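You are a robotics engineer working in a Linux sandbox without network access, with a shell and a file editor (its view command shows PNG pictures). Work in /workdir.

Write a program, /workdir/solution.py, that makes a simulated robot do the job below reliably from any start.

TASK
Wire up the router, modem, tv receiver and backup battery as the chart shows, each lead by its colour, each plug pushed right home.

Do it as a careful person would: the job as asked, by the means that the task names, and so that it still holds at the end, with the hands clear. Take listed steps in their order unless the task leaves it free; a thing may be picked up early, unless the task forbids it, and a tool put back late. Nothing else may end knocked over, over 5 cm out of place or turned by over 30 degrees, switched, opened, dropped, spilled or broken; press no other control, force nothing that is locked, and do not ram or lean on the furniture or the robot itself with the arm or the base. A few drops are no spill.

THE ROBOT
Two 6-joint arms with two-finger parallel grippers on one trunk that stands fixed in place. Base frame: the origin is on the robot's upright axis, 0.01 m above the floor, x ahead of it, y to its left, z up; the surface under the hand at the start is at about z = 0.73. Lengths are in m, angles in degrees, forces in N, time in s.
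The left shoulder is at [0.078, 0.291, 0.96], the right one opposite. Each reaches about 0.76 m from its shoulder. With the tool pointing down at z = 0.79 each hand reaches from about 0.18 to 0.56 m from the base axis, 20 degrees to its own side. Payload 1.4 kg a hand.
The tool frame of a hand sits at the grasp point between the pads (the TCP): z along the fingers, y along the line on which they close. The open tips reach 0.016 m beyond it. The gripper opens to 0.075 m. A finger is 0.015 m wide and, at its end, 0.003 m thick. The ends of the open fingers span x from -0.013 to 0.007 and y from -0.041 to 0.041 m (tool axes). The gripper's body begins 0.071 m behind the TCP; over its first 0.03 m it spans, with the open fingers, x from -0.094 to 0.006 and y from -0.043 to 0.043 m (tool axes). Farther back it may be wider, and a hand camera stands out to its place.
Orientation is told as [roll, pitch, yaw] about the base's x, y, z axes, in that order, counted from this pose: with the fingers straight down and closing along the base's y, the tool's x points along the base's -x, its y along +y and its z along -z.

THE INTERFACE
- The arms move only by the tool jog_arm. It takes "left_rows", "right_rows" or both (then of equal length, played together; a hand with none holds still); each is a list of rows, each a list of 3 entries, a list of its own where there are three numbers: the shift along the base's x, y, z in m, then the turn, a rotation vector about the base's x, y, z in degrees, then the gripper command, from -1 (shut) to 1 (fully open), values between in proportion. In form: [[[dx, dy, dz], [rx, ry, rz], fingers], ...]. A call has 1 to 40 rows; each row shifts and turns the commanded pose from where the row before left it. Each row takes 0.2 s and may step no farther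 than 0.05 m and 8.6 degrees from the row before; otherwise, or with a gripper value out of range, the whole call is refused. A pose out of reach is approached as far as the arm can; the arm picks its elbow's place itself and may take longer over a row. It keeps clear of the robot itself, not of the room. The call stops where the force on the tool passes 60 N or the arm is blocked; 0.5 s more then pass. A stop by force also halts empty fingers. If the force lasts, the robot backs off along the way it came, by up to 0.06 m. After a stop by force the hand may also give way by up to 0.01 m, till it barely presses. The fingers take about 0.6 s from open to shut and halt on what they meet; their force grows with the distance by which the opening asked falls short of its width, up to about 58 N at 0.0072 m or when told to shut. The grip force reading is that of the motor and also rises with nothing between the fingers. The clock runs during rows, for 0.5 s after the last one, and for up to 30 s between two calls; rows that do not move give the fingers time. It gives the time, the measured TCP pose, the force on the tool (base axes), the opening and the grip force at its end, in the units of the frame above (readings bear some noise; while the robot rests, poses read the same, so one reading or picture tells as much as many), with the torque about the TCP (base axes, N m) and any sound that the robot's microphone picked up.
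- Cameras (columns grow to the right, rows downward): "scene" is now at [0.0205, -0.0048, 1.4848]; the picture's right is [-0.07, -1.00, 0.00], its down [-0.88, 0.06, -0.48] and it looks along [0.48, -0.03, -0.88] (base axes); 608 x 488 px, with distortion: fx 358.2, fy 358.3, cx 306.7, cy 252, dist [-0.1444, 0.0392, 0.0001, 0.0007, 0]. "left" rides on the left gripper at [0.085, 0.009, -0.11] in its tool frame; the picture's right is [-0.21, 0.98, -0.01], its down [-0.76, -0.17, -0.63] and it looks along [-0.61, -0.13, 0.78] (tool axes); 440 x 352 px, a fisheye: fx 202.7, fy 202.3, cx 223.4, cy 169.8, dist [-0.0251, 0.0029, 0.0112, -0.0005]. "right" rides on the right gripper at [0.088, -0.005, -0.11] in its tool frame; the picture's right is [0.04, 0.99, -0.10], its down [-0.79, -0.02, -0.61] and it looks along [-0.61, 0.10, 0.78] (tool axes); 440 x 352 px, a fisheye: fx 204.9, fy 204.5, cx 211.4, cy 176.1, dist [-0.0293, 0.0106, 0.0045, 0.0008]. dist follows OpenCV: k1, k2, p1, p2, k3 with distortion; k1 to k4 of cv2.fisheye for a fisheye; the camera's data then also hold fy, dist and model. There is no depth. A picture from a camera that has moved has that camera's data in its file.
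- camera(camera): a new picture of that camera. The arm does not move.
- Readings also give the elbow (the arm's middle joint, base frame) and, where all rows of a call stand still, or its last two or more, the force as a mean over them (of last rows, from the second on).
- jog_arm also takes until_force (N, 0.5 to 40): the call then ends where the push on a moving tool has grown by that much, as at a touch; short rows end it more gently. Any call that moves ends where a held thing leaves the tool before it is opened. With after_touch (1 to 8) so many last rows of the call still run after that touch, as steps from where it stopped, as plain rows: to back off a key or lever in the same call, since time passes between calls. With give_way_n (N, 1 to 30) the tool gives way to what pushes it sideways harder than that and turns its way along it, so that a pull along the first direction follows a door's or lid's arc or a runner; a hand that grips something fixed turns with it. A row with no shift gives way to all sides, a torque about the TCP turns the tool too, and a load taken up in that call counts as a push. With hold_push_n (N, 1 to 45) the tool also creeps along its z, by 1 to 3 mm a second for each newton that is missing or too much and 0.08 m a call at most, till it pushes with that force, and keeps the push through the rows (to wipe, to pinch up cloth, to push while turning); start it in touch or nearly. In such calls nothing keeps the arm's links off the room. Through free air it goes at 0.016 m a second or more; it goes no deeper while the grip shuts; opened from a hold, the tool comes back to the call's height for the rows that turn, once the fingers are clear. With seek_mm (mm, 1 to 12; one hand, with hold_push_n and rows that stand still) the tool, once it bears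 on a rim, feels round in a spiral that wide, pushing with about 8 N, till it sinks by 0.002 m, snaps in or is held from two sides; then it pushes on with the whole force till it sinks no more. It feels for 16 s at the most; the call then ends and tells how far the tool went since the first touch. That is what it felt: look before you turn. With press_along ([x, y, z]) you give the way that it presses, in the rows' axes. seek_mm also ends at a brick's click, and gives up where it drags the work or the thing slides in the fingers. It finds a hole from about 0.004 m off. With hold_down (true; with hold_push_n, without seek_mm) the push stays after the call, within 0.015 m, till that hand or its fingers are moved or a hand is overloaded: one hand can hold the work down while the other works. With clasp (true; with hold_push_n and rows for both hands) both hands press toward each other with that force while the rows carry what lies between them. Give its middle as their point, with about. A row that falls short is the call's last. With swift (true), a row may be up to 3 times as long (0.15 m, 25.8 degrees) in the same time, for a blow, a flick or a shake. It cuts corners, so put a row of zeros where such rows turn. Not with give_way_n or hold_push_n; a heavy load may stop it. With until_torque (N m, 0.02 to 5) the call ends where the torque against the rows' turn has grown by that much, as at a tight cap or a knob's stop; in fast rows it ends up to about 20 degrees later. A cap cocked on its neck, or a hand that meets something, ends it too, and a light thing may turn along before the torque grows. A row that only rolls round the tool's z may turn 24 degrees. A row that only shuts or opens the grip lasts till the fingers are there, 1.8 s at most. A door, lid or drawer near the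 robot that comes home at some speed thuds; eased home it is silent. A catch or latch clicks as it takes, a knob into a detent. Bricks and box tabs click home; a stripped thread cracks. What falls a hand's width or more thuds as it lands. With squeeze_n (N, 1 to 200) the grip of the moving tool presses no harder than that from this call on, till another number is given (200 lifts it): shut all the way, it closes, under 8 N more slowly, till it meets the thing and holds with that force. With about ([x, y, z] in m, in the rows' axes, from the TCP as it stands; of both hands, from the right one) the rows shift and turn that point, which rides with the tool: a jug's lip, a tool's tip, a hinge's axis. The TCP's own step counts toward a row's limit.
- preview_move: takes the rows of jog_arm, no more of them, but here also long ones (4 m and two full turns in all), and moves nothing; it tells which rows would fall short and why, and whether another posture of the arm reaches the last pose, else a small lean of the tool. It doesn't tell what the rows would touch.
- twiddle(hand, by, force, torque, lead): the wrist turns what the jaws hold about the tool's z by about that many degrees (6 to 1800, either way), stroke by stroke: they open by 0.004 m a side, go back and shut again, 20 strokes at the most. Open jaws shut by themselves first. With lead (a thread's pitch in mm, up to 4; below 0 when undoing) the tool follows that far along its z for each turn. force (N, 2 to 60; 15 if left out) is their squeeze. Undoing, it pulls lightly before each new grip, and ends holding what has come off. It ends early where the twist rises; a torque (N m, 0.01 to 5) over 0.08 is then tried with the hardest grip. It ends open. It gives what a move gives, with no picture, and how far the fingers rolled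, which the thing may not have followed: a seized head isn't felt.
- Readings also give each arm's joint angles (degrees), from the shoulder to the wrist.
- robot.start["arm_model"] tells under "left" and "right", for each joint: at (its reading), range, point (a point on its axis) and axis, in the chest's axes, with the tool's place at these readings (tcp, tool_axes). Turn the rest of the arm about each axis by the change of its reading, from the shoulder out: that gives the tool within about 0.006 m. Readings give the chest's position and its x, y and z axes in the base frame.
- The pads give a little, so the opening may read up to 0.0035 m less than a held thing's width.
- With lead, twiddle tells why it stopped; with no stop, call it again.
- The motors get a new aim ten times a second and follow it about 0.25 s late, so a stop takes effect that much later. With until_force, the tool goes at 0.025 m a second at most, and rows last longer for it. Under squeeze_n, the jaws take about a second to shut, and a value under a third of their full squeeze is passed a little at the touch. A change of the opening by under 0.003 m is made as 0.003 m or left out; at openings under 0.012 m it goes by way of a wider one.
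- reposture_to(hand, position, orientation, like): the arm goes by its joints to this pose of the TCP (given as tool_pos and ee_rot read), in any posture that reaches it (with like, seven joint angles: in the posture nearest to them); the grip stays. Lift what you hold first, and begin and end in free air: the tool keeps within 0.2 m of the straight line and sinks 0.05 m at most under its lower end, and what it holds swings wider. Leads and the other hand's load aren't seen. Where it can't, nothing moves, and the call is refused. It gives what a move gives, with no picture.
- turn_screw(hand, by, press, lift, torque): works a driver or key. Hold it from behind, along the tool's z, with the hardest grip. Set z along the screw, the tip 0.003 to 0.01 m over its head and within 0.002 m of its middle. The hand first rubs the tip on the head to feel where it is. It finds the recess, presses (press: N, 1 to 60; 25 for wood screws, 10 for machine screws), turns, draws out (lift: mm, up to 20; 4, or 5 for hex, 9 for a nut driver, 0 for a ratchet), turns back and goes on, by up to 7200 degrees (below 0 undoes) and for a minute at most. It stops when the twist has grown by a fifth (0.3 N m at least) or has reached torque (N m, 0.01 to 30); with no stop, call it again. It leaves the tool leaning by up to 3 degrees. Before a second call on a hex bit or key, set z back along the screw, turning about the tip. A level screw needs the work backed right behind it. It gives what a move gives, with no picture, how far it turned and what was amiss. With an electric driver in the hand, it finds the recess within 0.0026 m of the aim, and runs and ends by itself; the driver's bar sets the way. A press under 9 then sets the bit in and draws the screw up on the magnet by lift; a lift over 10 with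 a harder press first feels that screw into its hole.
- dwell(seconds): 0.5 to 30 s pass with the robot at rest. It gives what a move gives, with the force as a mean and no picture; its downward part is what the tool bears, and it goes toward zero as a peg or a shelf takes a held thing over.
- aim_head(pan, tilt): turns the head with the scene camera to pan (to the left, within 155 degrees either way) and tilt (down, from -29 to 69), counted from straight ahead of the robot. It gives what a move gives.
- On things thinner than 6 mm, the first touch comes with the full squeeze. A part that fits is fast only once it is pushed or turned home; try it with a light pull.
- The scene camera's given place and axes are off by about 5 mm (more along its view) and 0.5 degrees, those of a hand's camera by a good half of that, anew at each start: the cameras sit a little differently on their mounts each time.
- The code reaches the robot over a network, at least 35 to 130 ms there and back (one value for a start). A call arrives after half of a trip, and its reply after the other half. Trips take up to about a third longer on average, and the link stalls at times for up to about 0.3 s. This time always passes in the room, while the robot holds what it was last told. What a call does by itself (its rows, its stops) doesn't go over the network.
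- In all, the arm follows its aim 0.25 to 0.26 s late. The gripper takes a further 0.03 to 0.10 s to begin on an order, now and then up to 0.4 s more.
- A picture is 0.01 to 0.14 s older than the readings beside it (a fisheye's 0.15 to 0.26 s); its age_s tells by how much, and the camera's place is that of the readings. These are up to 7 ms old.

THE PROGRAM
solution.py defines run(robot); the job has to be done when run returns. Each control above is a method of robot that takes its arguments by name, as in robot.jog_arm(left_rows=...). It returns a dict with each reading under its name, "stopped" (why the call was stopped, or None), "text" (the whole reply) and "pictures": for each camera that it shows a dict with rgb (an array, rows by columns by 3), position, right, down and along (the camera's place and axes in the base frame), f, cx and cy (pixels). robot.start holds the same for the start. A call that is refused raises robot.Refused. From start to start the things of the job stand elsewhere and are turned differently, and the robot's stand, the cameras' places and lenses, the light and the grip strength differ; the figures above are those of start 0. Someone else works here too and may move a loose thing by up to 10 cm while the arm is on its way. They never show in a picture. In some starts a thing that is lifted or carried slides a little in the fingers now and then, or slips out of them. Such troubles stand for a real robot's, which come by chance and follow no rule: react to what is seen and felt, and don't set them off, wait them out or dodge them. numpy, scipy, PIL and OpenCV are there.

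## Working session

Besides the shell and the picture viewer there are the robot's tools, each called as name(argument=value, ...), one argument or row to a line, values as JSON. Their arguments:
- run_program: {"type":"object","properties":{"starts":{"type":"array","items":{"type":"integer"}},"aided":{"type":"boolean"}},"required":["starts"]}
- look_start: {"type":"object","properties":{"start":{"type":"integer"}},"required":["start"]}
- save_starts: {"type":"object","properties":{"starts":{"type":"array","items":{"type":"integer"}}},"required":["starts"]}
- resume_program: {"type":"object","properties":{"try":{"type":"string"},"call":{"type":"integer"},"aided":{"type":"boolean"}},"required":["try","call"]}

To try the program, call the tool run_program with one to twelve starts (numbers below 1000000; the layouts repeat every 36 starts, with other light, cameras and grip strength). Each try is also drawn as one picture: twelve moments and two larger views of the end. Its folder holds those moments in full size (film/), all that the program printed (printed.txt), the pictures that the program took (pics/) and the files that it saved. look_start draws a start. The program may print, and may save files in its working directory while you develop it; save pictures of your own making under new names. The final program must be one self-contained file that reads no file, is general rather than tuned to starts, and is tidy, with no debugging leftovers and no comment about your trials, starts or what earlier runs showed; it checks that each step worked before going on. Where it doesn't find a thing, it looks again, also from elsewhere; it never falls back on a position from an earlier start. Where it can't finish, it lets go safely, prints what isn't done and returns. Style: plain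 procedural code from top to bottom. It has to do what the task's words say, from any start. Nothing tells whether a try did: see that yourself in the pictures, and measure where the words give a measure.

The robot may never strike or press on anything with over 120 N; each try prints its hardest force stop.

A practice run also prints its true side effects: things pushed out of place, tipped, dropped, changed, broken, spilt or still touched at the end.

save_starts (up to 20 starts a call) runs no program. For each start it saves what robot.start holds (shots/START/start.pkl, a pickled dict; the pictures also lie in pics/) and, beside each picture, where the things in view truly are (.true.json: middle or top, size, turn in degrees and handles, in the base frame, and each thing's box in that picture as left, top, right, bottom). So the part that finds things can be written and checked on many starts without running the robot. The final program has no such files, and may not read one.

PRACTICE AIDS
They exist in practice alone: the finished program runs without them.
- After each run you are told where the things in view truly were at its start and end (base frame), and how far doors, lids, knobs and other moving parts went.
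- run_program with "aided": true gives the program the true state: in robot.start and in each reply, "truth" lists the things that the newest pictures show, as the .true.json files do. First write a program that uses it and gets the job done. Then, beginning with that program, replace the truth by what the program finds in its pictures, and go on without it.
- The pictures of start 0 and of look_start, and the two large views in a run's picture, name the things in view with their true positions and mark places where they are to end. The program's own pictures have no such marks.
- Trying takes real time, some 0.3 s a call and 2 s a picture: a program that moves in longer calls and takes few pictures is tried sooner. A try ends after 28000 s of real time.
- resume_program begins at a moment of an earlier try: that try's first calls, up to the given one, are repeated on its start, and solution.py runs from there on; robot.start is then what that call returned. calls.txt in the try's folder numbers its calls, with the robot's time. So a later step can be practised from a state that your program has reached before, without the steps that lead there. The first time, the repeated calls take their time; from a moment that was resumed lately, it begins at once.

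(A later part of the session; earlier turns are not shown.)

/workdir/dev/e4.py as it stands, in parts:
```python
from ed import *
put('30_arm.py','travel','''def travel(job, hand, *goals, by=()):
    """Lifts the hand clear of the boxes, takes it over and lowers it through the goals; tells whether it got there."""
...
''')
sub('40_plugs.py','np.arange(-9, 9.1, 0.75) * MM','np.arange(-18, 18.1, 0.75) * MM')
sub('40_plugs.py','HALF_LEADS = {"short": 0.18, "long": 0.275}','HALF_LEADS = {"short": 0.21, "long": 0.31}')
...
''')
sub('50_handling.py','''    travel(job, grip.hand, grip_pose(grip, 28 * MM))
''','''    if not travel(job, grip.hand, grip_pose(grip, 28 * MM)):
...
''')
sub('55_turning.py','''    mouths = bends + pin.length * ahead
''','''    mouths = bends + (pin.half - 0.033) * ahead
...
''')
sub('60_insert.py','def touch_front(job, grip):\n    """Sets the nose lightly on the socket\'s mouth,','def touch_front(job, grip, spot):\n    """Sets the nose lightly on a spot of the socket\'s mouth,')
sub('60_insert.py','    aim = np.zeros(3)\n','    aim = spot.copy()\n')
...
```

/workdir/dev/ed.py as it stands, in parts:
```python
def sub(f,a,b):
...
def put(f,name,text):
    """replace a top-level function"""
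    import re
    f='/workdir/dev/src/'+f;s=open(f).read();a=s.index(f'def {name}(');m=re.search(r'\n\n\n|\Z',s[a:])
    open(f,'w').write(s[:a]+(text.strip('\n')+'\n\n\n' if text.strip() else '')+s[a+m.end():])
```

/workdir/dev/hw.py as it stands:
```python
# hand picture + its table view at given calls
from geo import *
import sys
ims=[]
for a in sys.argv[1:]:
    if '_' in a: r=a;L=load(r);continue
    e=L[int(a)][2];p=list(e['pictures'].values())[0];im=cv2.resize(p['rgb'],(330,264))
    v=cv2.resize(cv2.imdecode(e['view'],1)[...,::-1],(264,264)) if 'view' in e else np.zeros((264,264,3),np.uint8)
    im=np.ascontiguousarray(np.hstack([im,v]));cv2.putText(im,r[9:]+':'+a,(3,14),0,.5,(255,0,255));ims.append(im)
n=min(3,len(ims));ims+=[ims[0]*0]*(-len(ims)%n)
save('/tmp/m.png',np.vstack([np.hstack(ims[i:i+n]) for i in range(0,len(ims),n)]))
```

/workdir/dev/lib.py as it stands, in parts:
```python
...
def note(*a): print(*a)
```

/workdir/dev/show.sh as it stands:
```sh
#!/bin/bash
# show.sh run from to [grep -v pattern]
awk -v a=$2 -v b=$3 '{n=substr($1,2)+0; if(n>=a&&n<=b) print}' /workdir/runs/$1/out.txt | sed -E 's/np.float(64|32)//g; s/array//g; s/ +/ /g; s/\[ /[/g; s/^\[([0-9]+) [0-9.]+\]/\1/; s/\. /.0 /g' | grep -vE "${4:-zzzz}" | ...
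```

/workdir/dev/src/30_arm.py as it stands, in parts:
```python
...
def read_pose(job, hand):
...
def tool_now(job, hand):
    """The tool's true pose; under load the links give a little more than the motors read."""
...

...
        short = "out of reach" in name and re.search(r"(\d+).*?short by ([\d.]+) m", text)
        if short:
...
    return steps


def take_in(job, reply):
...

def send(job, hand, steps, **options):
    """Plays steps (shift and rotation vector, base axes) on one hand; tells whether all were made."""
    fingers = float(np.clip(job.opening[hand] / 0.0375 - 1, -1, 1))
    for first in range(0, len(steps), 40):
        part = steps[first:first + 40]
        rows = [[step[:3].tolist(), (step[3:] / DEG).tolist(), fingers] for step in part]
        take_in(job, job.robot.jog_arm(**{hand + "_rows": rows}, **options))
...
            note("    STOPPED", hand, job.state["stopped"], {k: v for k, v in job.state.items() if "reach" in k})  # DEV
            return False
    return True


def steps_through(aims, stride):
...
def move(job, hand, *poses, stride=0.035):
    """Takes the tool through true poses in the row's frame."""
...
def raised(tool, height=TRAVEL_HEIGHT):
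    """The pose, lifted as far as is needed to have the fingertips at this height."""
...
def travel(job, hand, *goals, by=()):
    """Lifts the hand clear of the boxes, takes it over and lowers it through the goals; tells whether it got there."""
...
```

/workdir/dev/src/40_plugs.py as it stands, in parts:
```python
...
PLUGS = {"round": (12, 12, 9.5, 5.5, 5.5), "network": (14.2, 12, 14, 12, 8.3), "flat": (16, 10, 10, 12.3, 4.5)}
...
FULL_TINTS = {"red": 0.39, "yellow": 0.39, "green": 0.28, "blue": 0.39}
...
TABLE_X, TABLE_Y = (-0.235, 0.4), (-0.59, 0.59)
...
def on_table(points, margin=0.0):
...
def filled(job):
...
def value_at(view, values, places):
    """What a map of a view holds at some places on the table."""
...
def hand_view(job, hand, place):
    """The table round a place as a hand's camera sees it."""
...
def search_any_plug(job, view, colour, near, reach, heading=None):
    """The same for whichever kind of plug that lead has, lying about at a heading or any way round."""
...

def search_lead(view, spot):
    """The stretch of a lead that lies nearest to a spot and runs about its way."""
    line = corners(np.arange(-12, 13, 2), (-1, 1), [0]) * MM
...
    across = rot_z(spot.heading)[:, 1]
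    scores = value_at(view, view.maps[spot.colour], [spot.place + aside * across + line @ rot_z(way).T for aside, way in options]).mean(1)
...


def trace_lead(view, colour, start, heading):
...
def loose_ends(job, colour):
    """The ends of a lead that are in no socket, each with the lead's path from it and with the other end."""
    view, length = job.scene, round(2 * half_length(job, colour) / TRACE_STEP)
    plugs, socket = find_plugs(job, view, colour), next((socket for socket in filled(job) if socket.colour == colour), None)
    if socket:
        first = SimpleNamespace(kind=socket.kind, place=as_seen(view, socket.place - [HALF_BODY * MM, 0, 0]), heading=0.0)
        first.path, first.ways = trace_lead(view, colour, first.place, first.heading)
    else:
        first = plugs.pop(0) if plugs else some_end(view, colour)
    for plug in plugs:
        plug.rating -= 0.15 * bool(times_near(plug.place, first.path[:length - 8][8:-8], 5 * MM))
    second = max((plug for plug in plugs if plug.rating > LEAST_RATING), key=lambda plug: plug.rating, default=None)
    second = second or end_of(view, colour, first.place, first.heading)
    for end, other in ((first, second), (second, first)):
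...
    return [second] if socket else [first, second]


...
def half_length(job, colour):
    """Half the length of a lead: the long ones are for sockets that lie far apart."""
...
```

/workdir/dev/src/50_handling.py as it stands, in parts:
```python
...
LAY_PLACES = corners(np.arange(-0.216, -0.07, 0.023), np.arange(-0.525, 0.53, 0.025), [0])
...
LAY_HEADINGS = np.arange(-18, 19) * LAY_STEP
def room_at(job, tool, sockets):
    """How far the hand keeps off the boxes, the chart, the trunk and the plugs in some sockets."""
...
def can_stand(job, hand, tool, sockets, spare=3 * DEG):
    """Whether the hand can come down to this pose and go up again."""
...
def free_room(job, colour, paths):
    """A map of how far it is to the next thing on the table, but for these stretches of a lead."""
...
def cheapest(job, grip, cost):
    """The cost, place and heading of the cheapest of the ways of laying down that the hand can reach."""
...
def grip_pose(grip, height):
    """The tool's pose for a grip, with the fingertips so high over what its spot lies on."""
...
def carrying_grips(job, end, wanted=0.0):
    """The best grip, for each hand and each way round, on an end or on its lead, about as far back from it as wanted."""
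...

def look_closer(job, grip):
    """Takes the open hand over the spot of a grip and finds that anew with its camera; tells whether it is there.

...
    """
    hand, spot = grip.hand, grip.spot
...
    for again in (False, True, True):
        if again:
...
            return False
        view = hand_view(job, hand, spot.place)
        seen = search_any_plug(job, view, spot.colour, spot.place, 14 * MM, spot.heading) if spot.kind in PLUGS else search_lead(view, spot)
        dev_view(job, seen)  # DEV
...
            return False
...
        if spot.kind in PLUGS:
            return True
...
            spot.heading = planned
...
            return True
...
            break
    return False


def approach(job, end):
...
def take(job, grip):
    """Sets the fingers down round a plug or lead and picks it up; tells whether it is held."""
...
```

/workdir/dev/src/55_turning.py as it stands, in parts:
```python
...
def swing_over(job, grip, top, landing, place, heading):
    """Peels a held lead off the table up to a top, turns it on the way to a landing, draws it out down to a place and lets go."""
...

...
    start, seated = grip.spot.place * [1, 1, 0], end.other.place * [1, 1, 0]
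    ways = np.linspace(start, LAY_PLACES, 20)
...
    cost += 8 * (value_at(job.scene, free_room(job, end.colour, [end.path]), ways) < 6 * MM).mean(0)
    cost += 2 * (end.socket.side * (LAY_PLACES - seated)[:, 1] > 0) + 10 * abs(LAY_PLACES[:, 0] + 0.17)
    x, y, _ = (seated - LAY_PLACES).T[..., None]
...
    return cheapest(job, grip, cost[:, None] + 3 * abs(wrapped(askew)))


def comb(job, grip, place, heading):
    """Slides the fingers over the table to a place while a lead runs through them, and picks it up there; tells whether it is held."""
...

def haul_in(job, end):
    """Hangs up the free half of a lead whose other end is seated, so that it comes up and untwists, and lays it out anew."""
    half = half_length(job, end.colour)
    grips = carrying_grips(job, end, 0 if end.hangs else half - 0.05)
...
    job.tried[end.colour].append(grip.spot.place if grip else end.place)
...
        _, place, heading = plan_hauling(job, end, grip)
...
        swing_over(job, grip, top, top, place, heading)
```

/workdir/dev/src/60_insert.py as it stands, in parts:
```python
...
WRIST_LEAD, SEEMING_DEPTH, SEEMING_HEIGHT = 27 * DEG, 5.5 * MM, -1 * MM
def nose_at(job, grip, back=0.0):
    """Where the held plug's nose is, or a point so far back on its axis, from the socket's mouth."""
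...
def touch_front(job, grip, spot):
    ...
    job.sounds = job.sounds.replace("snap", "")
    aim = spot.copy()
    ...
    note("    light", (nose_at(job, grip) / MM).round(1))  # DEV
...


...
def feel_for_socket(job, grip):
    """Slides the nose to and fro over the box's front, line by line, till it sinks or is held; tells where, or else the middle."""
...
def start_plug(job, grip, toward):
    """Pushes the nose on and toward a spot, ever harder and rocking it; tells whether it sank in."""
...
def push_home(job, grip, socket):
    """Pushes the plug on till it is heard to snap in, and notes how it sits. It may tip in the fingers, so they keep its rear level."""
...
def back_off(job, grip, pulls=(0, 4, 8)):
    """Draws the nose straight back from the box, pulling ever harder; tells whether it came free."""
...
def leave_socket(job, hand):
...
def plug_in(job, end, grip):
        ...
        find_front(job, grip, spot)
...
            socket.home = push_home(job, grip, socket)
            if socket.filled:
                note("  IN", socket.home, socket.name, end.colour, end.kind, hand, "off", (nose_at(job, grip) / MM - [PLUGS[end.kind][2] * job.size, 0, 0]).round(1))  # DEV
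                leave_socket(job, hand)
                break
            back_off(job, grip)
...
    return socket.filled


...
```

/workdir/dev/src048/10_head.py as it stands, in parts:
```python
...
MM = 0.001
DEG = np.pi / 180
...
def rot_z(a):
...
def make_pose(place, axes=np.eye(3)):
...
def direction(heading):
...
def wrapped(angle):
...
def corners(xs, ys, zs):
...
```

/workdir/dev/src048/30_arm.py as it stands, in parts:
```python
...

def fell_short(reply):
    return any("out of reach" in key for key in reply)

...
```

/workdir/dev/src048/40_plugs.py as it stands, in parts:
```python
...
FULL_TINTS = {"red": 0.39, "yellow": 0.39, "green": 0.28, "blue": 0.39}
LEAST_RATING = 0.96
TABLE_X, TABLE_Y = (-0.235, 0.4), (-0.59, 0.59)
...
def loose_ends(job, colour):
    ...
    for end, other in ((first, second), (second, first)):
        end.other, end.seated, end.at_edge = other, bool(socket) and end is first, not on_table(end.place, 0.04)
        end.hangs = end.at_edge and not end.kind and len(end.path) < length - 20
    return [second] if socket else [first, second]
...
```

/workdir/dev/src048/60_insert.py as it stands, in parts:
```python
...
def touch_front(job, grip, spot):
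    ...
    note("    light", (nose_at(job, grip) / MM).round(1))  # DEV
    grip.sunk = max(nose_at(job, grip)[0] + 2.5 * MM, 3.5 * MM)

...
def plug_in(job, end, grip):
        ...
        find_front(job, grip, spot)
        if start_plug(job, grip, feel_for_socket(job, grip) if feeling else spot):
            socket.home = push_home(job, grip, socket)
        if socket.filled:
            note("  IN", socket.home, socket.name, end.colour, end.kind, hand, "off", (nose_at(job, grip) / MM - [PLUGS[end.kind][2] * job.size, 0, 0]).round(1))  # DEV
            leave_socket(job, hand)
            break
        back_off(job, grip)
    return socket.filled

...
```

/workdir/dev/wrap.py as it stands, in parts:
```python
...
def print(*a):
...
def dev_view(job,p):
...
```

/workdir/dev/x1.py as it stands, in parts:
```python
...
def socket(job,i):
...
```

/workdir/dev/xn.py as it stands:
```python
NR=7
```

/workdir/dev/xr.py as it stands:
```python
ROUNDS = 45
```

```bash
cd /workdir/dev; export OMP_NUM_THREADS=1; head -22 src/10_head.py; cat > e5.py <<'E'
from ed import *
put('30_arm.py','fell_short','''
def steps_made(reply, steps):
    """The steps by which the arm's aim has gone on: all of them, or as far as the one that was out of reach went."""
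    for name, text in reply.items():
        short = "out of reach" in name and re.search(r"(\\d+).*?short by ([\\d.]+) m", text)
        if short:
            *made, last = steps[:int(short[1])]
            return made + [last * max(0, 1 - (float(short[2]) + 1e-6) / (np.linalg.norm(last[:3]) + 1e-6))]
    return steps
''')
put('30_arm.py','send','''
def send(job, hand, steps, **options):
    """Plays steps (shift and rotation vector, base axes) on one hand; tells whether all were made."""
    fingers = float(np.clip(job.opening[hand] / 0.0375 - 1, -1, 1))
    for first in range(0, len(steps), 40):
        part = steps[first:first + 40]
        rows = [[step[:3].tolist(), (step[3:] / DEG).tolist(), fingers] for step in part]
        take_in(job, job.robot.jog_arm(**{hand + "_rows": rows}, **options))
        made = steps_made(job.state, part)
        job.aim[hand] = read_pose(job, hand) if job.state["stopped"] else reduce(nudged, made, job.aim[hand])
        if job.state["stopped"] or made is not part:
            note("    STOPPED", hand, job.state["stopped"], {k: v for k, v in job.state.items() if "reach" in k})  # DEV
            return False
    return True
''')
put('40_plugs.py','search_lead','''
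def search_lead(view, spot):
    """The stretch of a lead that lies nearest to a spot and runs about its way."""
    line = corners(np.arange(-12, 13, 2), (-1, 1), [0]) * MM
    options = np.array(list(product(np.arange(-45, 45.1, 0.75) * MM, spot.heading + np.arange(-24, 25, 4) * DEG)))
    across = rot_z(spot.heading)[:, 1]
    scores = value_at(view, view.maps[spot.colour], [spot.place + aside * across + line @ rot_z(way).T for aside, way in options]).mean(1)
    best = np.argmax(scores - 25 * abs(options[:, 0]) + (scores > LEAST_SCORE))
    return SimpleNamespace(colour=spot.colour, kind="lead", view=view, score=scores[best], heading=options[best, 1],
                           place=spot.place + options[best, 0] * across)
''')
sub('40_plugs.py','LEAST_RATING = 0.96','LEAST_RATING, LEAST_SCORE = 0.96, 0.42')
put('50_handling.py','look_closer','''
def look_closer(job, grip):
    """Takes the open hand over the spot of a grip and finds that anew with its camera; tells whether it is there.

    A lead that arches over the table shows beside its true place, till the camera is right above it.
    """
    hand, spot = grip.hand, grip.spot
    job.opening[hand] = (PLUGS.get(spot.kind, [7])[0] + 11 + 28 * abs(grip.askew)) * MM
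    for again in (False, True, True):
        if again:
            move(job, hand, raised(tool_now(job, hand)), raised(grip_pose(grip, 0)))
        if not travel(job, hand, grip_pose(grip, 28 * MM)):
            return False
        view = hand_view(job, hand, spot.place)
        seen = search_any_plug(job, view, spot.colour, spot.place, 14 * MM, spot.heading) if spot.kind in PLUGS else search_lead(view, spot)
        dev_view(job, seen)  # DEV
        if seen.score < LEAST_SCORE:
            return False
        planned, off = spot.heading, np.linalg.norm(seen.place - spot.place)
        spot.view, spot.kind, spot.place, spot.heading = view, seen.kind, seen.place, seen.heading
        if spot.kind in PLUGS:
            return True
        if not can_stand(job, hand, grip_pose(grip, 0), filled(job), 1 * DEG):
            spot.heading = planned
        if off < 10 * MM:
            return True
        if room_at(job, grip_pose(grip, 0), filled(job)) < 2 * MM:
            break
    return False
''')
sub('40_plugs.py','''        end.other, end.seated, end.at_edge = other, bool(socket) and end is first, not on_table(end.place, 0.04)
        end.hangs = end.at_edge and not end.kind and len(end.path) < length - 20''','''        end.other, end.seated = other, bool(socket) and end is first
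        end.at_edge = not on_table(end.place + np.outer([0, 0.05], direction(end.heading)), 0.04).all()
        end.hangs = not on_table(end.place, 0.04) and not end.kind and len(end.path) < length - 20''')
put('55_turning.py','haul_in','''
def haul_in(job, end):
    """Hangs up the free half of a lead whose other end is seated, so that it comes up and untwists, and lays it out anew."""
    half = half_length(job, end.colour)
    grips = carrying_grips(job, end, 0 if end.hangs else half - 0.05)
    grip = min(grips, default=None, key=lambda grip: grip.cost + plan_hauling(job, end, grip, end.hangs)[0] + plan_hauling(job, end, grip)[0])
    job.tried[end.colour].append(grip.spot.place if grip else end.place)
    note("  HAUL", end.hangs, grip and (grip.hand, grip.back, plan_hauling(job, end, grip, end.hangs), plan_hauling(job, end, grip)))  # DEV
    if grip and look_closer(job, grip) and (comb(job, grip, *plan_hauling(job, end, grip, True)[1:]) if end.hangs else take(job, grip)):
        _, place, heading = plan_hauling(job, end, grip)
        top = np.array([-0.06, end.other.place[1], min(np.linalg.norm(place - end.other.place) + 0.03 * end.hangs - 0.01, half + 0.01)])
        swing_over(job, grip, top, top, place, heading)
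''')
put('55_turning.py','plan_hauling','''
def plan_hauling(job, end, grip, combing=False):
    """The best place and heading to lay a lead out to, or to comb it to, with about half of it between the fingers and its seated end."""
    start, seated = grip.spot.place * [1, 1, 0], end.other.place * [1, 1, 0]
    ways = np.linspace(start, LAY_PLACES, 20)
    cost = 60 * abs(np.linalg.norm(LAY_PLACES - seated, axis=1) - half_length(job, end.colour) - (0.03 if combing else -0.02))
    cost += 8 * (value_at(job.scene, free_room(job, end.colour, [end.path]), ways) < 6 * MM).mean(0)
    cost += 2 * (end.socket.side * (LAY_PLACES - seated)[:, 1] > 0) + 10 * abs(LAY_PLACES[:, 0] + 0.17)
    x, y, _ = (seated - LAY_PLACES).T[..., None]
    askew = LAY_HEADINGS - (np.arctan2(y, x) / 2 if combing else np.arctan2(y, x) + grip.turned + end.socket.side * 30 * DEG)
    return cheapest(job, grip, cost[:, None] + 3 * abs(wrapped(askew)))
''')
sub('60_insert.py','''    grip.sunk = max(nose_at(job, grip)[0] + 2.5 * MM, 3.5 * MM)''','''    grip.sunk = np.clip(3.5 * MM, *(nose_at(job, grip)[0] + np.array([2.5, 4.5]) * MM))''')
sub('60_insert.py','''        if start_plug(job, grip, feel_for_socket(job, grip) if feeling else spot):
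            socket.home = push_home(job, grip, socket)
        if socket.filled:
            note("  IN", socket.home, socket.name, end.colour, end.kind, hand, "off", (nose_at(job, grip) / MM - [PLUGS[end.kind][2] * job.size, 0, 0]).round(1))  # DEV
            leave_socket(job, hand)
            break
        back_off(job, grip)
''','''        sunk = start_plug(job, grip, feel_for_socket(job, grip) if feeling else spot)
        early = SEEMING_DEPTH - nose_at(job, grip)[0]
        if sunk or not back_off(job, grip):
            socket.home = push_home(job, grip, socket)
            if socket.filled:
                note("  IN", socket.home, socket.name, end.colour, end.kind, hand, "off", (nose_at(job, grip) / MM - [PLUGS[end.kind][2] * job.size, 0, 0]).round(1))  # DEV
                leave_socket(job, hand)
                break
            back_off(job, grip)
        elif early > 4.5 * MM:
            grip.nose = grip.nose @ make_pose([early - 1.5 * MM, 0, 0])
''')
E
python3 e5.py
```

```text
"""Wires up the router corner: five leads, ten plugs, four boxes that stand screwed down in a row.

Places are told in the row's frame: its origin lies on the table below the middle of the boxes'
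fronts, x points into the boxes, y to the left and z up. Poses are 4 x 4 matrices.
"""
import time
from contextlib import suppress
from itertools import islice, permutations, product
from operator import itemgetter
from types import SimpleNamespace

import cv2
import numpy as np
from PIL import Image, ImageDraw, ImageFont
from scipy.optimize import least_squares
from scipy.spatial import cKDTree
from scipy.spatial.transform import Rotation

MM = 0.001
DEG = np.pi / 180
SIDE = {"left": 1, "right": -1}
```

```bash
cd /workdir/dev; export OMP_NUM_THREADS=1; python3 - <<'E'
from ed import *
sub('10_head.py','import time\nfrom contextlib import suppress\n','import re\nimport time\nfrom contextlib import suppress\nfrom functools import reduce\n')
E
grep -n "fell_short" src/*; grep -n "def nudged" -A4 src/10_head.py; echo NR=4 > xn.py; python3 build.py dev xh.py xn.py 048_start70:450; python3 -c "
from lib import *
print(steps_made({'left hand out of reach, x':'row 2 (row 2: the arm would meet; short by 0.004 m and 0.0 degrees)'},[np.r_[.005,0,0,0,0,0]]*3))"
```

```text
58:def nudged(pose, step):
59-    """The pose shifted by step[:3] and turned in place by the rotation vector step[3:6]."""
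60-    return make_pose(pose[:3, 3] + step[:3], cv2.Rodrigues(np.array(step[3:6], float))[0] @ pose[:3, :3])
61-
62-
[array([0.005, 0.   , 0.   , 0.   , 0.   , 0.   ]), array([0.0009998, 0.       , 0.       , 0.       , 0.       , 0.       ])]
```

resume_program(
  try="048_start70",
  call=450,
  aided=true,
)

```text
start 70: the program ran to its end; ended at 949 s after 62 calls; force stops 0; side effects: none; picture: runs/049_start70/film.png
truly, at the start (base frame, m): blue lead middle [0.304, 0.401, 0.751]; blue network plug middle [0.191, 0.392, 0.754], turned 92.0 degrees; blue network plug middle [0.212, 0.462, 0.754], turned 66.0 degrees; red lead middle [0.373, 0.37, 0.752]; red round plug middle [0.283, 0.222, 0.754], turned 136.0 degrees; red flat plug middle [0.263, 0.285, 0.753], turned 140.0 degrees; green lead middle [0.421, 0.127, 0.752]; green round plug middle [0.338, 0.199, 0.754], turned 42.0 degrees; green round plug middle [0.369, 0.226, 0.754], turned 48.0 degrees; black lead middle [0.724, -0.366, 0.751]; black round plug middle [0.616, -0.387, 0.754], turned 107.0 degrees; black round plug middle [0.629, -0.321, 0.754], turned 81.0 degrees; yellow lead middle [0.576, -0.228, 0.751]; yellow network plug middle [0.461, -0.227, 0.754], turned 142.0 degrees; yellow network plug middle [0.43, -0.203, 0.754], turned 143.0 degrees
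truly, at the end (base frame, m): blue lead middle [0.328, 0.191, 0.765]; blue network plug middle [0.421, 0.254, 0.777], turned -75.0 degrees; blue network plug middle [0.439, 0.184, 0.777], turned -77.0 degrees; red lead middle [0.313, 0.123, 0.76]; red round plug middle [0.407, 0.305, 0.777], turned -75.0 degrees; red flat plug middle [0.479, 0.019, 0.777], turned -78.0 degrees; green lead middle [0.385, 0.0, 0.76]; green round plug middle [0.491, -0.031, 0.776], turned -76.0 degrees; green round plug middle [0.462, 0.085, 0.776], turned -75.0 degrees; black lead middle [0.416, -0.147, 0.781]; black round plug middle [0.504, -0.08, 0.778], turned -76.0 degrees; black round plug middle [0.522, -0.151, 0.777], turned -74.0 degrees; yellow lead middle [0.398, -0.054, 0.764]; yellow network plug middle [0.537, -0.201, 0.777], turned -78.0 degrees; yellow network plug middle [0.452, 0.134, 0.777], turned -74.0 degrees; red tape gun middle [0.279, 0.85, 0.777], turned -29.0 degrees
```

```bash
cd /workdir/dev; ./sm.sh 049_start70; echo "ROUNDS = 60" > xr.py; python3 build.py dev xr.py
```

```text
== 049_start70

8 black None [-223 -228] 173 0 L 39 >BATT.12 V 0
8 HAUL True ('right', 0.03, ((0.5388366303874852), ([-0.17, -0.37, 0 ]), (0.34906585039886
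35 black round [-68 -148] 90 0.76 L 71 >BATT.12 V 1; IN
```

run_program(
  starts=[58,59,61,62,63,64],
  aided=true,
)

```text
start 58: the program ran to its end; ended at 771 s after 408 calls; force stops 0; side effects: none; picture: runs/050_start58/film.png
truly, at the start (base frame, m): blue lead middle [0.395, 0.3, 0.738]; blue network plug middle [0.298, 0.241, 0.741], turned 105.0 degrees; blue network plug middle [0.29, 0.311, 0.741], turned 88.0 degrees; red lead middle [0.49, 0.299, 0.738]; red round plug middle [0.365, 0.206, 0.741], turned 93.0 degrees; red flat plug middle [0.362, 0.246, 0.74], turned 93.0 degrees; green lead middle [0.429, -0.14, 0.738]; green round plug middle [0.322, -0.092, 0.741], turned 55.0 degrees; green round plug middle [0.407, -0.021, 0.741], turned 21.0 degrees; black lead middle [0.54, -0.475, 0.738]; black round plug middle [0.443, -0.478, 0.741], turned 68.0 degrees; black round plug middle [0.447, -0.402, 0.741], turned 58.0 degrees; yellow lead middle [0.573, -0.378, 0.738]; yellow network plug middle [0.413, -0.358, 0.741], turned 76.0 degrees; yellow network plug middle [0.423, -0.319, 0.741], turned 76.0 degrees
truly, at the end (base frame, m): blue lead middle [0.36, 0.122, 0.751]; blue network plug middle [0.452, 0.193, 0.761], turned -82.0 degrees; blue network plug middle [0.463, 0.115, 0.762], turned -82.0 degrees; red lead middle [0.341, 0.06, 0.745]; red round plug middle [0.444, 0.241, 0.761], turned -82.0 degrees; red flat plug middle [0.484, -0.053, 0.762], turned -84.0 degrees; green lead middle [0.381, -0.062, 0.746]; green round plug middle [0.474, 0.022, 0.761], turned -81.0 degrees; green round plug middle [0.491, -0.1, 0.761], turned -81.0 degrees; black lead middle [0.402, -0.202, 0.751];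 black round plug middle [0.497, -0.146, 0.761], turned -81.0 degrees; black round plug middle [0.508, -0.224, 0.762], turned -82.0 degrees; yellow lead middle [0.38, -0.116, 0.749]; yellow network plug middle [0.469, 0.069, 0.762], turned 99.0 degrees; yellow network plug middle [0.516, -0.272, 0.761], turned 97.0 degrees; red tape gun middle [0.376, 0.837, 0.764], turned 18.0 degrees

start 59: the program ran to its end; ended at 954 s after 520 calls; force stops 0; side effects: none; picture: runs/050_start59/film.png
truly, at the start (base frame, m): blue lead middle [0.497, 0.297, 0.745]; blue network plug middle [0.403, 0.353, 0.747], turned 49.0 degrees; blue network plug middle [0.429, 0.383, 0.747], turned 50.0 degrees; red lead middle [0.508, 0.245, 0.744]; red round plug middle [0.37, 0.168, 0.747], turned 113.0 degrees; red flat plug middle [0.357, 0.206, 0.746], turned 107.0 degrees; green lead middle [0.361, -0.159, 0.743]; green round plug middle [0.329, -0.043, 0.747], turned 19.0 degrees; green round plug middle [0.406, -0.063, 0.747], turned 18.0 degrees; black lead middle [0.448, -0.543, 0.744]; black round plug middle [0.34, -0.535, 0.747], turned 76.0 degrees; black round plug middle [0.353, -0.497, 0.747], turned 74.0 degrees; yellow lead middle [0.431, -0.464, 0.744]; yellow network plug middle [0.29, -0.384, 0.747], turned 57.0 degrees; yellow network plug middle [0.31, -0.35, 0.747], turned 54.0 degrees
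truly, at the end (base frame, m): blue lead middle [0.332, 0.072, 0.758]; blue network plug middle [0.44, 0.101, 0.77], turned -93.0 degrees; blue network plug middle [0.436, 0.03, 0.77], turned -94.0 degrees; red lead middle [0.297, 0.019, 0.751]; red round plug middle [0.442, 0.155, 0.77], turned -94.0 degrees; red flat plug middle [0.423, -0.139, 0.77], turned -94.0 degrees; green lead middle [0.407, -0.099, 0.752]; green round plug middle [0.427, -0.074, 0.769], turned -93.0 degrees; green round plug middle [0.42, -0.192, 0.77], turned -93.0 degrees; black lead middle [0.318, -0.265, 0.761]; black round plug middle [0.416, -0.243, 0.77], turned 86.0 degrees; black round plug middle [0.413, -0.314, 0.769], turned 86.0 degrees; yellow lead middle [0.29, -0.188, 0.751]; yellow network plug middle [0.433, -0.022, 0.77], turned -93.0 degrees; yellow network plug middle [0.411, -0.368, 0.77], turned -95.0 degrees; red tape gun middle [0.498, 0.75, 0.77], turned 6.0 degrees

start 61: the program ran to its end; ended at 1702 s after 927 calls; force stops 0; side effects: none; picture: runs/050_start61/film.png
truly, at the start (base frame, m): blue lead middle [0.504, 0.307, 0.735]; blue network plug middle [0.387, 0.259, 0.739], turned 105.0 degrees; blue network plug middle [0.419, 0.327, 0.739], turned 100.0 degrees; red lead middle [0.531, 0.182, 0.737]; red round plug middle [0.444, 0.053, 0.739], turned 93.0 degrees; red flat plug middle [0.47, 0.158, 0.739], turned 12.0 degrees; green lead middle [0.322, -0.148, 0.735]; green round plug middle [0.329, -0.035, 0.739], turned -30.0 degrees; green round plug middle [0.396, -0.06, 0.739], turned -25.0 degrees; black lead middle [0.313, -0.554, 0.735]; black round plug middle [0.216, -0.567, 0.739], turned 63.0 degrees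; black round plug middle [0.227, -0.457, 0.739], turned 52.0 degrees; yellow lead middle [0.482, -0.579, 0.736]; yellow network plug middle [0.311, -0.586, 0.739], turned 84.0 degrees; yellow network plug middle [0.34, -0.508, 0.739], turned 72.0 degrees; wiring chart middle [0.728, -0.258, 0.856], turned -93.0 degrees
truly, at the end (base frame, m): blue lead middle [0.397, 0.056, 0.747]; blue network plug middle [0.483, 0.005, 0.76], turned -105.0 degrees; blue network plug middle [0.502, 0.08, 0.76], turned -104.0 degrees; red lead middle [0.389, -0.027, 0.755]; red round plug middle [0.512, 0.129, 0.76], turned -107.0 degrees; red flat plug middle [0.439, -0.159, 0.76], turned -105.0 degrees; green lead middle [0.341, -0.125, 0.744]; green round plug middle [0.458, -0.088, 0.759], turned -104.0 degrees; green round plug middle [0.428, -0.206, 0.759], turned -105.0 degrees; black lead middle [0.308, -0.263, 0.748]; black round plug middle [0.416, -0.252, 0.759], turned -104.0 degrees; black round plug middle [0.396, -0.328, 0.76], turned -102.0 degrees; yellow lead middle [0.331, -0.164, 0.747]; yellow network plug middle [0.471, -0.041, 0.759], turned 74.0 degrees; yellow network plug middle [0.386, -0.375, 0.76], turned 74.0 degrees

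start 62: the program ran to its end; ended at 737 s after 405 calls; force stops 0; side effects: none; picture: runs/050_start62/film.png
truly, at the start (base frame, m): blue lead middle [0.511, 0.388, 0.743]; blue network plug middle [0.397, 0.371, 0.746], turned 87.0 degrees; blue network plug middle [0.423, 0.463, 0.746], turned 63.0 degrees; red lead middle [0.484, 0.298, 0.742]; red round plug middle [0.325, 0.215, 0.746], turned 109.0 degrees; red flat plug middle [0.367, 0.273, 0.745], turned 96.0 degrees; green lead middle [0.346, 0.046, 0.742]; green round plug middle [0.384, 0.157, 0.746], turned -33.0 degrees; green round plug middle [0.421, 0.124, 0.746], turned -26.0 degrees; black lead middle [0.558, -0.476, 0.744]; black round plug middle [0.451, -0.494, 0.746], turned 90.0 degrees; black round plug middle [0.455, -0.467, 0.745], turned 95.0 degrees; yellow lead middle [0.548, -0.425, 0.742]; yellow network plug middle [0.378, -0.414, 0.746], turned 87.0 degrees; yellow network plug middle [0.402, -0.378, 0.746], turned 91.0 degrees
truly, at the end (base frame, m): blue lead middle [0.41, 0.113, 0.755]; blue network plug middle [0.516, 0.153, 0.768], turned -90.0 degrees; blue network plug middle [0.515, 0.082, 0.768], turned -91.0 degrees; red lead middle [0.401, 0.066, 0.753]; red round plug middle [0.515, 0.207, 0.768], turned 90.0 degrees; red flat plug middle [0.511, -0.088, 0.768], turned 89.0 degrees; green lead middle [0.405, -0.081, 0.753]; green round plug middle [0.512, -0.021, 0.768], turned -90.0 degrees; green round plug middle [0.511, -0.14, 0.768], turned -91.0 degrees; black lead middle [0.412, -0.231, 0.758]; black round plug middle [0.509, -0.263, 0.769], turned -91.0 degrees; black round plug middle [0.51, -0.191, 0.768], turned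 -90.0 degrees; yellow lead middle [0.379, -0.138, 0.75]; yellow network plug middle [0.514, 0.03, 0.768], turned -90.0 degrees; yellow network plug middle [0.51, -0.316, 0.768], turned -91.0 degrees

start 63: the program ran to its end; ended at 1094 s after 540 calls; force stops 0; side effects: none; picture: runs/050_start63/film.png
truly, at the start (base frame, m): blue lead middle [0.413, 0.284, 0.752]; blue network plug middle [0.31, 0.256, 0.755], turned 87.0 degrees; blue network plug middle [0.304, 0.325, 0.755], turned 78.0 degrees; red lead middle [0.593, 0.306, 0.752]; red round plug middle [0.442, 0.219, 0.755], turned 110.0 degrees; red flat plug middle [0.446, 0.371, 0.754], turned 82.0 degrees; green lead middle [0.428, -0.153, 0.753]; green round plug middle [0.386, -0.043, 0.755], turned 25.0 degrees; green round plug middle [0.451, -0.052, 0.756], turned 23.0 degrees; black lead middle [0.484, -0.583, 0.752]; black round plug middle [0.382, -0.564, 0.755], turned 66.0 degrees; black round plug middle [0.392, -0.524, 0.755], turned 66.0 degrees; yellow lead middle [0.434, -0.365, 0.752]; yellow network plug middle [0.295, -0.368, 0.755], turned 118.0 degrees; yellow network plug middle [0.276, -0.332, 0.755], turned 118.0 degrees
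truly, at the end (base frame, m): blue lead middle [0.378, 0.122, 0.768]; blue network plug middle [0.473, 0.088, 0.777], turned -96.0 degrees; blue network plug middle [0.477, 0.16, 0.777], turned -93.0 degrees; red lead middle [0.337, 0.072, 0.766]; red round plug middle [0.479, 0.213, 0.778], turned -94.0 degrees; red flat plug middle [0.46, -0.082, 0.777], turned -96.0 degrees; green lead middle [0.367, -0.071, 0.764]; green round plug middle [0.457, -0.133, 0.777], turned -94.0 degrees; green round plug middle [0.465, -0.013, 0.778], turned -96.0 degrees; black lead middle [0.349, -0.208, 0.764]; black round plug middle [0.454, -0.183, 0.777], turned -93.0 degrees; black round plug middle [0.449, -0.256, 0.777], turned -93.0 degrees; yellow lead middle [0.329, -0.117, 0.759]; yellow network plug middle [0.47, 0.036, 0.778], turned -93.0 degrees; yellow network plug middle [0.448, -0.309, 0.777], turned -94.0 degrees

start 64: the program ran to its end; ended at 705 s after 374 calls; force stops 0; side effects: none; picture: runs/050_start64/film.png
truly, at the start (base frame, m): blue lead middle [0.621, 0.358, 0.747]; blue network plug middle [0.518, 0.298, 0.75], turned 106.0 degrees; blue network plug middle [0.516, 0.387, 0.75], turned 94.0 degrees; red lead middle [0.558, 0.292, 0.747]; red round plug middle [0.43, 0.222, 0.75], turned 69.0 degrees; red flat plug middle [0.445, 0.259, 0.749], turned 69.0 degrees; green lead middle [0.338, 0.002, 0.747]; green round plug middle [0.346, 0.123, 0.75], turned -17.0 degrees; green round plug middle [0.415, 0.081, 0.75], turned -17.0 degrees; black lead middle [0.378, -0.475, 0.747]; black round plug middle [0.266, -0.449, 0.75], turned 70.0 degrees; black round plug middle [0.296, -0.43, 0.75], turned 83.0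 degrees; yellow lead middle [0.44, -0.391, 0.746]; yellow network plug middle [0.295, -0.404, 0.75], turned 115.0 degrees; yellow network plug middle [0.278, -0.368, 0.75], turned 114.0 degrees
truly, at the end (base frame, m): blue lead middle [0.37, 0.123, 0.761]; blue network plug middle [0.477, 0.161, 0.772], turned -94.0 degrees; blue network plug middle [0.472, 0.085, 0.772], turned -94.0 degrees; red lead middle [0.366, 0.023, 0.758]; red round plug middle [0.478, 0.211, 0.771], turned -93.0 degrees; red flat plug middle [0.459, -0.084, 0.772], turned -94.0 degrees; green lead middle [0.355, -0.065, 0.756]; green round plug middle [0.464, -0.013, 0.771], turned -93.0 degrees; green round plug middle [0.457, -0.133, 0.771], turned -94.0 degrees; black lead middle [0.348, -0.216, 0.759]; black round plug middle [0.452, -0.182, 0.772], turned -93.0 degrees; black round plug middle [0.449, -0.258, 0.771], turned -93.0 degrees; yellow lead middle [0.326, -0.12, 0.753]; yellow network plug middle [0.469, 0.036, 0.771], turned -92.0 degrees; yellow network plug middle [0.447, -0.308, 0.772], turned -94.0 degrees
```

```bash
cd /workdir/dev; ./sm.sh 050_start61 | cut -c1-150; ./sm.sh 050_start63 050_start59 | grep -v " [01]; IN$" | cut -c1-120; grep -h PRINT ../runs/050*/out.txt
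```

```text
== 050_start61

34 green round [-76 50] 77 0.82 L 83 >BATT.9 V 0; IN
65 green round [-146 52] 56 0.8 L 76 >ROUT.POWER 0; IN
95 TURN red [-59 224] -117 ('left', -3, 15, 60); out [-60 19] -65 h 383 c 1.9
110 TURN red [-126 170] -82 ('left', -6, 15, 20); out [-60 98] -66 h 351 c 1.8
124 TURN red [-79 174] -66 ('left', -3, 15, 30); out [-60 240] 68 h 359 c 2.2
138 red flat [-58 182] 18 0.81 L 96 >BATT.5 V 3; IN
175 red flat [-106 112] 54 0.81 L 64 >BATT.5 V 0; IN
205 FETCH yellow [-23 -440] -178 0.62 ('right', -3, 15, 0.0); lay [-193 -525] from 187 to 190
218 TURN yellow [34 -484] -146 ('right', -6, 15, 240); out [-60 -391] -75 h 400 c 3.4
232 TURN yellow [-125 -290] -113 ('right', -3, 15, 70); out [-60 84] 76 h 391 c 2.4
246 yellow net [-112 -34] 79 0.77 L 125 >ROUT.WAN 3; IN
271 yellow net [-8 -18] 16 0.74 L 94 >MODE.LAN 0; lay [-124 -150] from 12 to -60; heard pop; AGAIN ROUTER WAN True False; AGAIN BATTERY 5 V False True
320 red flat [-76 28] -112 0.61 L 50 >BATT.5 V 0; lay [-147 150] from -93 to -80
337 red flat [-142 -56] -131 0.83 L 81 >BATT.5 V 1; lay [-78 -25] from -131 to -30
350 red flat [-56 -46] -82 0.8 L 90 >BATT.5 V 2; lay [-78 -25] from -78 to -10
363 red flat [-70 -32] -49 0.81 L 93 >BATT.5 V 3; lay [-147 -125] from -49 to -60
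376 red flat [-150 -120] -106 0.82 L 95 >BATT.5 V 4
376 HAUL False ('left', 0.19, ((1.0123901555521848), ([-0.17, 0.5 , 0 ]), (-1.396263401595
389 red flat [-104 340] -90 0.76 L 45 >BATT.5 V 5; lay [-101 175] from -77 to -70
402 red flat [-92 174] -69 0.79 L 97 >BATT.5 V 6; lay [-147 175] from -21 to -40
416 red flat [-88 182] -47 0.75 L 37 >BATT.5 V 7; lay [-124 150] from -13 to -20
437 red flat [-130 170] -54 0.82 L 35 >BATT.5 V 8; heard pop; BLK; PULLED RECEIVER POWER True
455 TURN red [-115 224] 9 ('left', 0, 15, 150); out [-62 54] -77 h 400 c 2.6
469 TURN red [-113 337] -95 ('left', -3, 15, 60); out [-60 21] -65 h 383 c 2.1
483 red flat [-192 222] -101 0.83 L 97 >BATT.5 V 11; IN
514 red round [-122 64] 14 0.77 L 87 >RECE.POWER 0; lay [-124 175] from -11 to 40
652 red round [-136 160] 41 0.71 L 86 >RECE.POWER 1; lay [-124 150] from 36 to 50
666 red round [-106 168] 52 0.69 L 85 >RECE.POWER 2; lay [-101 225] from 54 to 60
679 red round [-112 230] 28 0.79 L 91 >RECE.POWER 3; IN
710 yellow net [-126 -84] -81 0.78 L 65 >MODE.LAN 1; lay [-78 -175] from -79 to -60
722 yellow net [-72 -178] -65 0.79 L 86 >MODE.LAN 2; IN
751 TURN blue [-151 386] -160 ('left', -3, 15, 50); out [-60 215] -55 h 275 c 2.4
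765 blue net [-112 278] -63 0.77 L 80 >ROUT.LAN 1; lay [-124 225] from -65 to -70
778 blue net [-110 194] -58 0.8 L 80 >ROUT.LAN 2; IN
802 blue net [-66 262] 56 0.84 L 74 >RECE.LAN 0; lay [-124 225] from 67 to 70
814 blue net [-102 270] 74 0.83 L 73 >RECE.LAN 1; IN
841 TURN black [-138 -431] 178 ('right', -3, 15, 50); out [-60 -425] -62 h 275 c 3.1
854 black round [-100 -332] -83 0.59 L 81 >BATT.12 V 1; lay [-78 -300] from -92 to -40
866 black round [-56 -324] -54 0.75 L 80 >BATT.12 V 2; IN
897 black round [-110 -344] -56 0.8 L 73 >MODE.POWER 0; IN
== 050_start63

34 TURN green [-57 -1] 92 ('right', 0, 15, 40); out [-60 -58] -48 h 267 c 1.4
47 green round [-78 -20] -42 0.67 L 64 >BATT.9 V 1; lay [-124 -25] from -44 to -70
60 green round [-92 -66] -47 0.76 L 68 >ROUT.POWER 2; lay [-101 175] from -47 to 80
73 green round [-96 172] 68 0.78 L 55 >ROUT.POWER 3; IN
119 TURN yellow [-169 -313] 173 ('right', -3, 15, 40); out [-66 -76] 69 h 367 c 2.1
134 yellow net [-106 -136] 104 0.78 L 124 >MODE.LAN 1; lay [-78 -175] from 104 to 60
146 yellow net [-68 -142] 83 0.79 L 124 >MODE.LAN 2; IN
194 FETCH red [-55 340] -177 0.65 ('left', -3, 15, 0.0); lay [-170 250] from 203 to 200
208 TURN red [-139 352] 173 ('left', -3, 15, 70); out [-60 54] -69 h 391 c 2.6
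224 red flat [-142 164] -77 0.78 L 121 >BATT.5 V 2; IN
254 red round [-34 122] 94 0.58 L 109 >RECE.POWER 0
261 red round [-34 122] 94 0.58 L 110 >RECE.POWER 1
268 red round [-34 122] 94 0.59 L 109 >RECE.POWER 2
275 red round [-32 120] 88 0.59 L 110 >RECE.POWER 3
280 red round [-34 122] 94 0.59 L 109 >RECE.POWER 4
280 HAUL False ('right', 0.26, ((1.2662840251793486), ([-0.17, -0.27, 0 ]), (-1.7453292519
294 red round [-60 14] 70 0.65 L 57 >RECE.POWER 5; IN
322 TURN blue [-180 181] -124 ('left', -6, 15, 40); out [-60 79] -52 h 267 c 1.5
336 blue net [-82 148] -284 0.66 L 90 >RECE.LAN 1
347 blue net [-76 124] -52 0.76 L 83 >ROUT.LAN 2
356 blue net [-66 144] -41 0.67 L 81 >RECE.LAN 3; lay [-147 275] from -49 to 20
368 TURN blue [-98 212] 1 ('left', -6, 15, 110); out [-60 440] 45 h 323 c 2.6
381 TURN blue [-82 327] 38 ('left', 0, 15, 60); out [-60 41] -44 h 283 c 1.9
394 blue net [-148 92] -72 0.7 L 82 >RECE.LAN 6; lay [-124 275] from -68 to 30
406 blue net [-134 134] -67 0.78 L 82 >ROUT.LAN 7; IN
439 blue net [-112 238] 85 0.8 L 75 >RECE.LAN 0; lay [-124 250] from 82 to 80
479 TURN black [-58 -498] 165 ('right', -3, 24, 60); out [-60 -183] -44 h 283 c 2.0
== 050_start59

34 TURN green [-77 52] 84 ('right', -3, 15, 30); out [-60 17] 54 h 259 c 1.5
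47 green round [-106 -48] -63 0.69 L 86 >BATT.9 V 1; IN False BATTERY 9 V green round right off [4.3 5.6 -2.5]; AGAIN BA
98 TURN green [-69 -62] 86 ('right', -3, 15, 30); out [-60 -41] -44 h 259 c 1.9
112 green round [-98 28] 81 0.78 L 84 >BATT.9 V 1; lay [-101 -25] from 79 to -40
125 green round [-104 -14] 2 0.8 L 84 >BATT.9 V 2; lay [-78 -100] from 2 to -40
137 green round [-76 -70] 27 0.77 L 85 >BATT.9 V 3; IN
164 green round [-14 -56] -54 0.66 L 76 >ROUT.POWER 0; lay [-124 25] from -77 to -80
177 green round [-112 -58] 261 0.79 L 44 >ROUT.POWER 1; lay [-147 75] from 257 to 120
190 green round [-154 80] 155 0.79 L 48 >ROUT.POWER 2; BLK; BLK; IN
234 TURN yellow [-122 -270] 148 ('right', -3, 15, 40); out [-60 -77] 68 h 367 c 1.8
248 yellow net [-40 -172] 53 0.71 L 128 >MODE.LAN 1; lay [-101 -450] from 53 to -80
261 yellow net [-88 -490] -81 0.77 L 46 >MODE.LAN 2; IN
310 TURN red [-96 289] -153 ('left', -3, 24, 50); out [-60 80] -76 h 375 c 1.9
326 red flat [-96 150] -81 0.73 L 126 >BATT.5 V 1; lay [-124 125] from -81 to -90
339 red flat [-122 126] -88 0.8 L 121 >BATT.5 V 2; IN
394 TURN black [-88 -397] -156 ('right', -3, 15, 60); out [-60 -63] 54 h 283 c 2.2
458 TURN blue [-64 470] 121 ('left', -3, 15, 40); out [-60 208] 57 h 267 c 1.6
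```

```bash
cd /workdir/dev; export OMP_NUM_THREADS=1; W=140 ./show.sh 050_start61 514 652 'push|feel|pull|touch' | head -24; W=140 ./show.sh 050_start59 47 80 'feel|pull' | head -18;  W=120 ./show.sh 050_start63 254 262; rm -f /tmp/m.png; python3 - <<'E'
import re
for r,a in(('050_start61',514),('050_start59',47),('050_start63',254)):
    print(r,[l.split()[0][1:] for l in open(f'/workdir/runs/{r}/out.txt') if re.search(r'\] +(see|sight) ',l) and int(l.split()[0][1:])>a][:3])
E
```

```text
514 NEXT red round [-122.0 64.] 14 0.77 L 87 to TV RECEIVER POWER 0
514 grip ('left', 'FINAL -0')
516 see round [-104.0 63.3] -11 score 0.57 crowd 0.02
518 down: floor 1.6 miss [0.47 1.06 0.02] F[3.7 -1.9 -7.3] w23.2 T[0.352, -0.033, 0.743] 85.0 66
519 shut: width 14.4 ahead 10.5 z 1.5 F[3.6 -1.6 -6.9] w12.7 T[0.35, -0.032, 0.743] 76.0 66
522 sight [2.19 1.19 -0.62 -0.04 -0.48 0.02] nose [-11.76 -1.14 9.52] F[2.2 -0.1 -4.0 ] w10.4 T[0.47, 0.137, 0.773] 73.0 67
527 light [20.2 -2.0 10.4]
532 light [7.1 1.0 2.3]
542 sight [1.67 -0.54 -0.21 -0.14 0.11 -0.1 ] nose [-7.43 0.15 3.05] F[-2.6 -0.1 3.8] w10.4 T[0.488, 0.135, 0.764] 73.0 77
546 light [6.9 2.6 1.4]
556 sight [2.03 -0.62 -0.28 -0.11 0.18 -0.21] nose [-8.23 1.59 1.87] F[-2.6 -0.2 4.0 ] w10.4 T[0.488, 0.136, 0.763] 73.0 76
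561 light [6.3 -2.5 1.5]
571 sight [1.71 0.88 -0.29 -0.13 0.14 0.05] nose [-8.76 -2.6 2.37] F[-2.1 -0.4 2.8] w10.4 T[0.487, 0.132, 0.764] 73.0 77
579 light [6.8 1.7 -1.7]
589 sight [0.9 -1.09 -0.47 0.05 0.12 -0.1 ] nose [-7.25 0.26 -0.01] F[-2.0 -0.2 3.1] w10.4 T[0.488, 0.135, 0.761] 74.0 77
593 light [7.7 0.2 5.5]
603 sight [0.7 -0.21 -0.35 -0.07 0.4 -0.01] nose [-5.36 -3.3 7.54] F[-1.8 -0.2 2.8] w10.4 T[0.489, 0.131, 0.769] 73.0 77
607 light [7.9 -1.1 3.3]
646 lay at [-124.0 175.] from -11 to 40
647 laid F[1.7 0.6 -3.7] w10.4 T[0.36, 0.062, 0.747] 112.0 66
652 NEXT red round [-136.0 160.] 41 0.71 L 86 to TV RECEIVER POWER 1
652 grip ('left', 'FINAL -0')
47 NEXT green round [-106.0 -48.] -63 0.69 L 86 to BACKUP BATTERY 9 V 1
47 grip ('right', 'FINAL 0')
49 see round [-103.0 -54.] -67 score 0.7 crowd 0.09
51 down: floor -0.8 miss [3.84 0.9 0.01] F[0.7 -0.6 -4.6] w23.0 T[0.328, -0.136, 0.747] 14.0 90
54 down: floor -0.8 miss [1.0 2.23 0.01] F[0.7 -0.9 -5.2] w23.0 T[0.328, -0.136, 0.747] 14.0 90
55 shut: width 12.0 ahead 11.9 z -0.5 F[0.9 -0.8 -5.2] w11.5 T[0.325, -0.137, 0.747] 21.0 90
58 sight [0.32 -1.07 -0.31 0.04 -0.43 -0.07] nose [-11.24 3.65 5.08] F[1.5 0.1 -3.3] w11.3 T[0.379, -0.185, 0.775] 86.0 89
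62 touch [1.7 0.2 -3.1]
65 touch [1.3 0.1 -1.0 ]
66 light [6.4 3.2 2.3]
67 push 6 0 0 [14.5 3.5 5.7 0.6 -1.1 -0.5] 4 F[4.9 -2.4 -2.3] w11.3 T[0.405, -0.186, 0.775] 86.0 88
68 push 10 -6 0 [18.2 5.6 5.5 0.5 -6.4 0.0 ] 11 F[9.9 -0.7 -1.1] w11.3 T[0.409, -0.185, 0.772] 88.0 83
69 push 15 -6 0 [19.1 4.7 5.2 -0.1 -5.9 -0.1] 16 F[15.4 -0.4 -2.6] w11.3 T[0.411, -0.185, 0.772] 88.0 83
70 push 18 -8 0 [19.2 4.9 5.0 -0.1 -6.7 0.3] 21 F[20.4 0.0 -3.9] w11.3 T[0.411, -0.185, 0.771] 88.0 82
71 push 20 -5 0 [19.2 4.0 4.3 -0.1 -5.2 -0.1] 22 F[20.5 0.2 -3.4] w11.3 T[0.411, -0.185, 0.772] 88.0 84
72 push 21 -2 0 [19.2 4.1 4.1 0.0 -2.2 0.1] 24 F[21.0 -0.3 -2.7] w11.3 T[0.411, -0.185, 0.774] 87.0 87
73 push 22 -4 2 [19.1 4.7 3.3 -0.3 -3.0 1.8] 26 F[24.1 0.2 -5.1] w11.3 T[0.411, -0.186, 0.773] 89.0 86
74 push 23 -3 -2 [18.9 3.5 3.6 -0.2 -3.3 -1.7] 25 F[22.9 0.1 -3.0 ] w11.3 T[0.411, -0.184, 0.772] 86.0 86
254 NEXT red round [-34.0 122.] 94 0.58 L 109 to TV RECEIVER POWER 0
254 grip ('left', (-3, 33, 0.0, (1.4)))
256 see round [-30.2 111.5] 94 score 0.79 crowd 0.0
256 grip ('left', (-3, 0, 0.05, (3.6)))
258 see lead [-51.1 80.0 ] 4 score 0.0 crowd 0.02
261 NEXT red round [-34.0 122.] 94 0.58 L 110 to TV RECEIVER POWER 1
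261 grip ('left', (-3, 33, 0.0, (1.4)))
050_start61 ['516', '522', '542']
050_start59 ['49', '58', '90']
050_start63 ['256', '258', '263']
```

```bash
cd /workdir/dev; export OMP_NUM_THREADS=1; rm -f /tmp/m.png; python3 hw.py 050_start61 516 522 542 050_start59 58 050_start63 256 258
```

```text
(no output)
```

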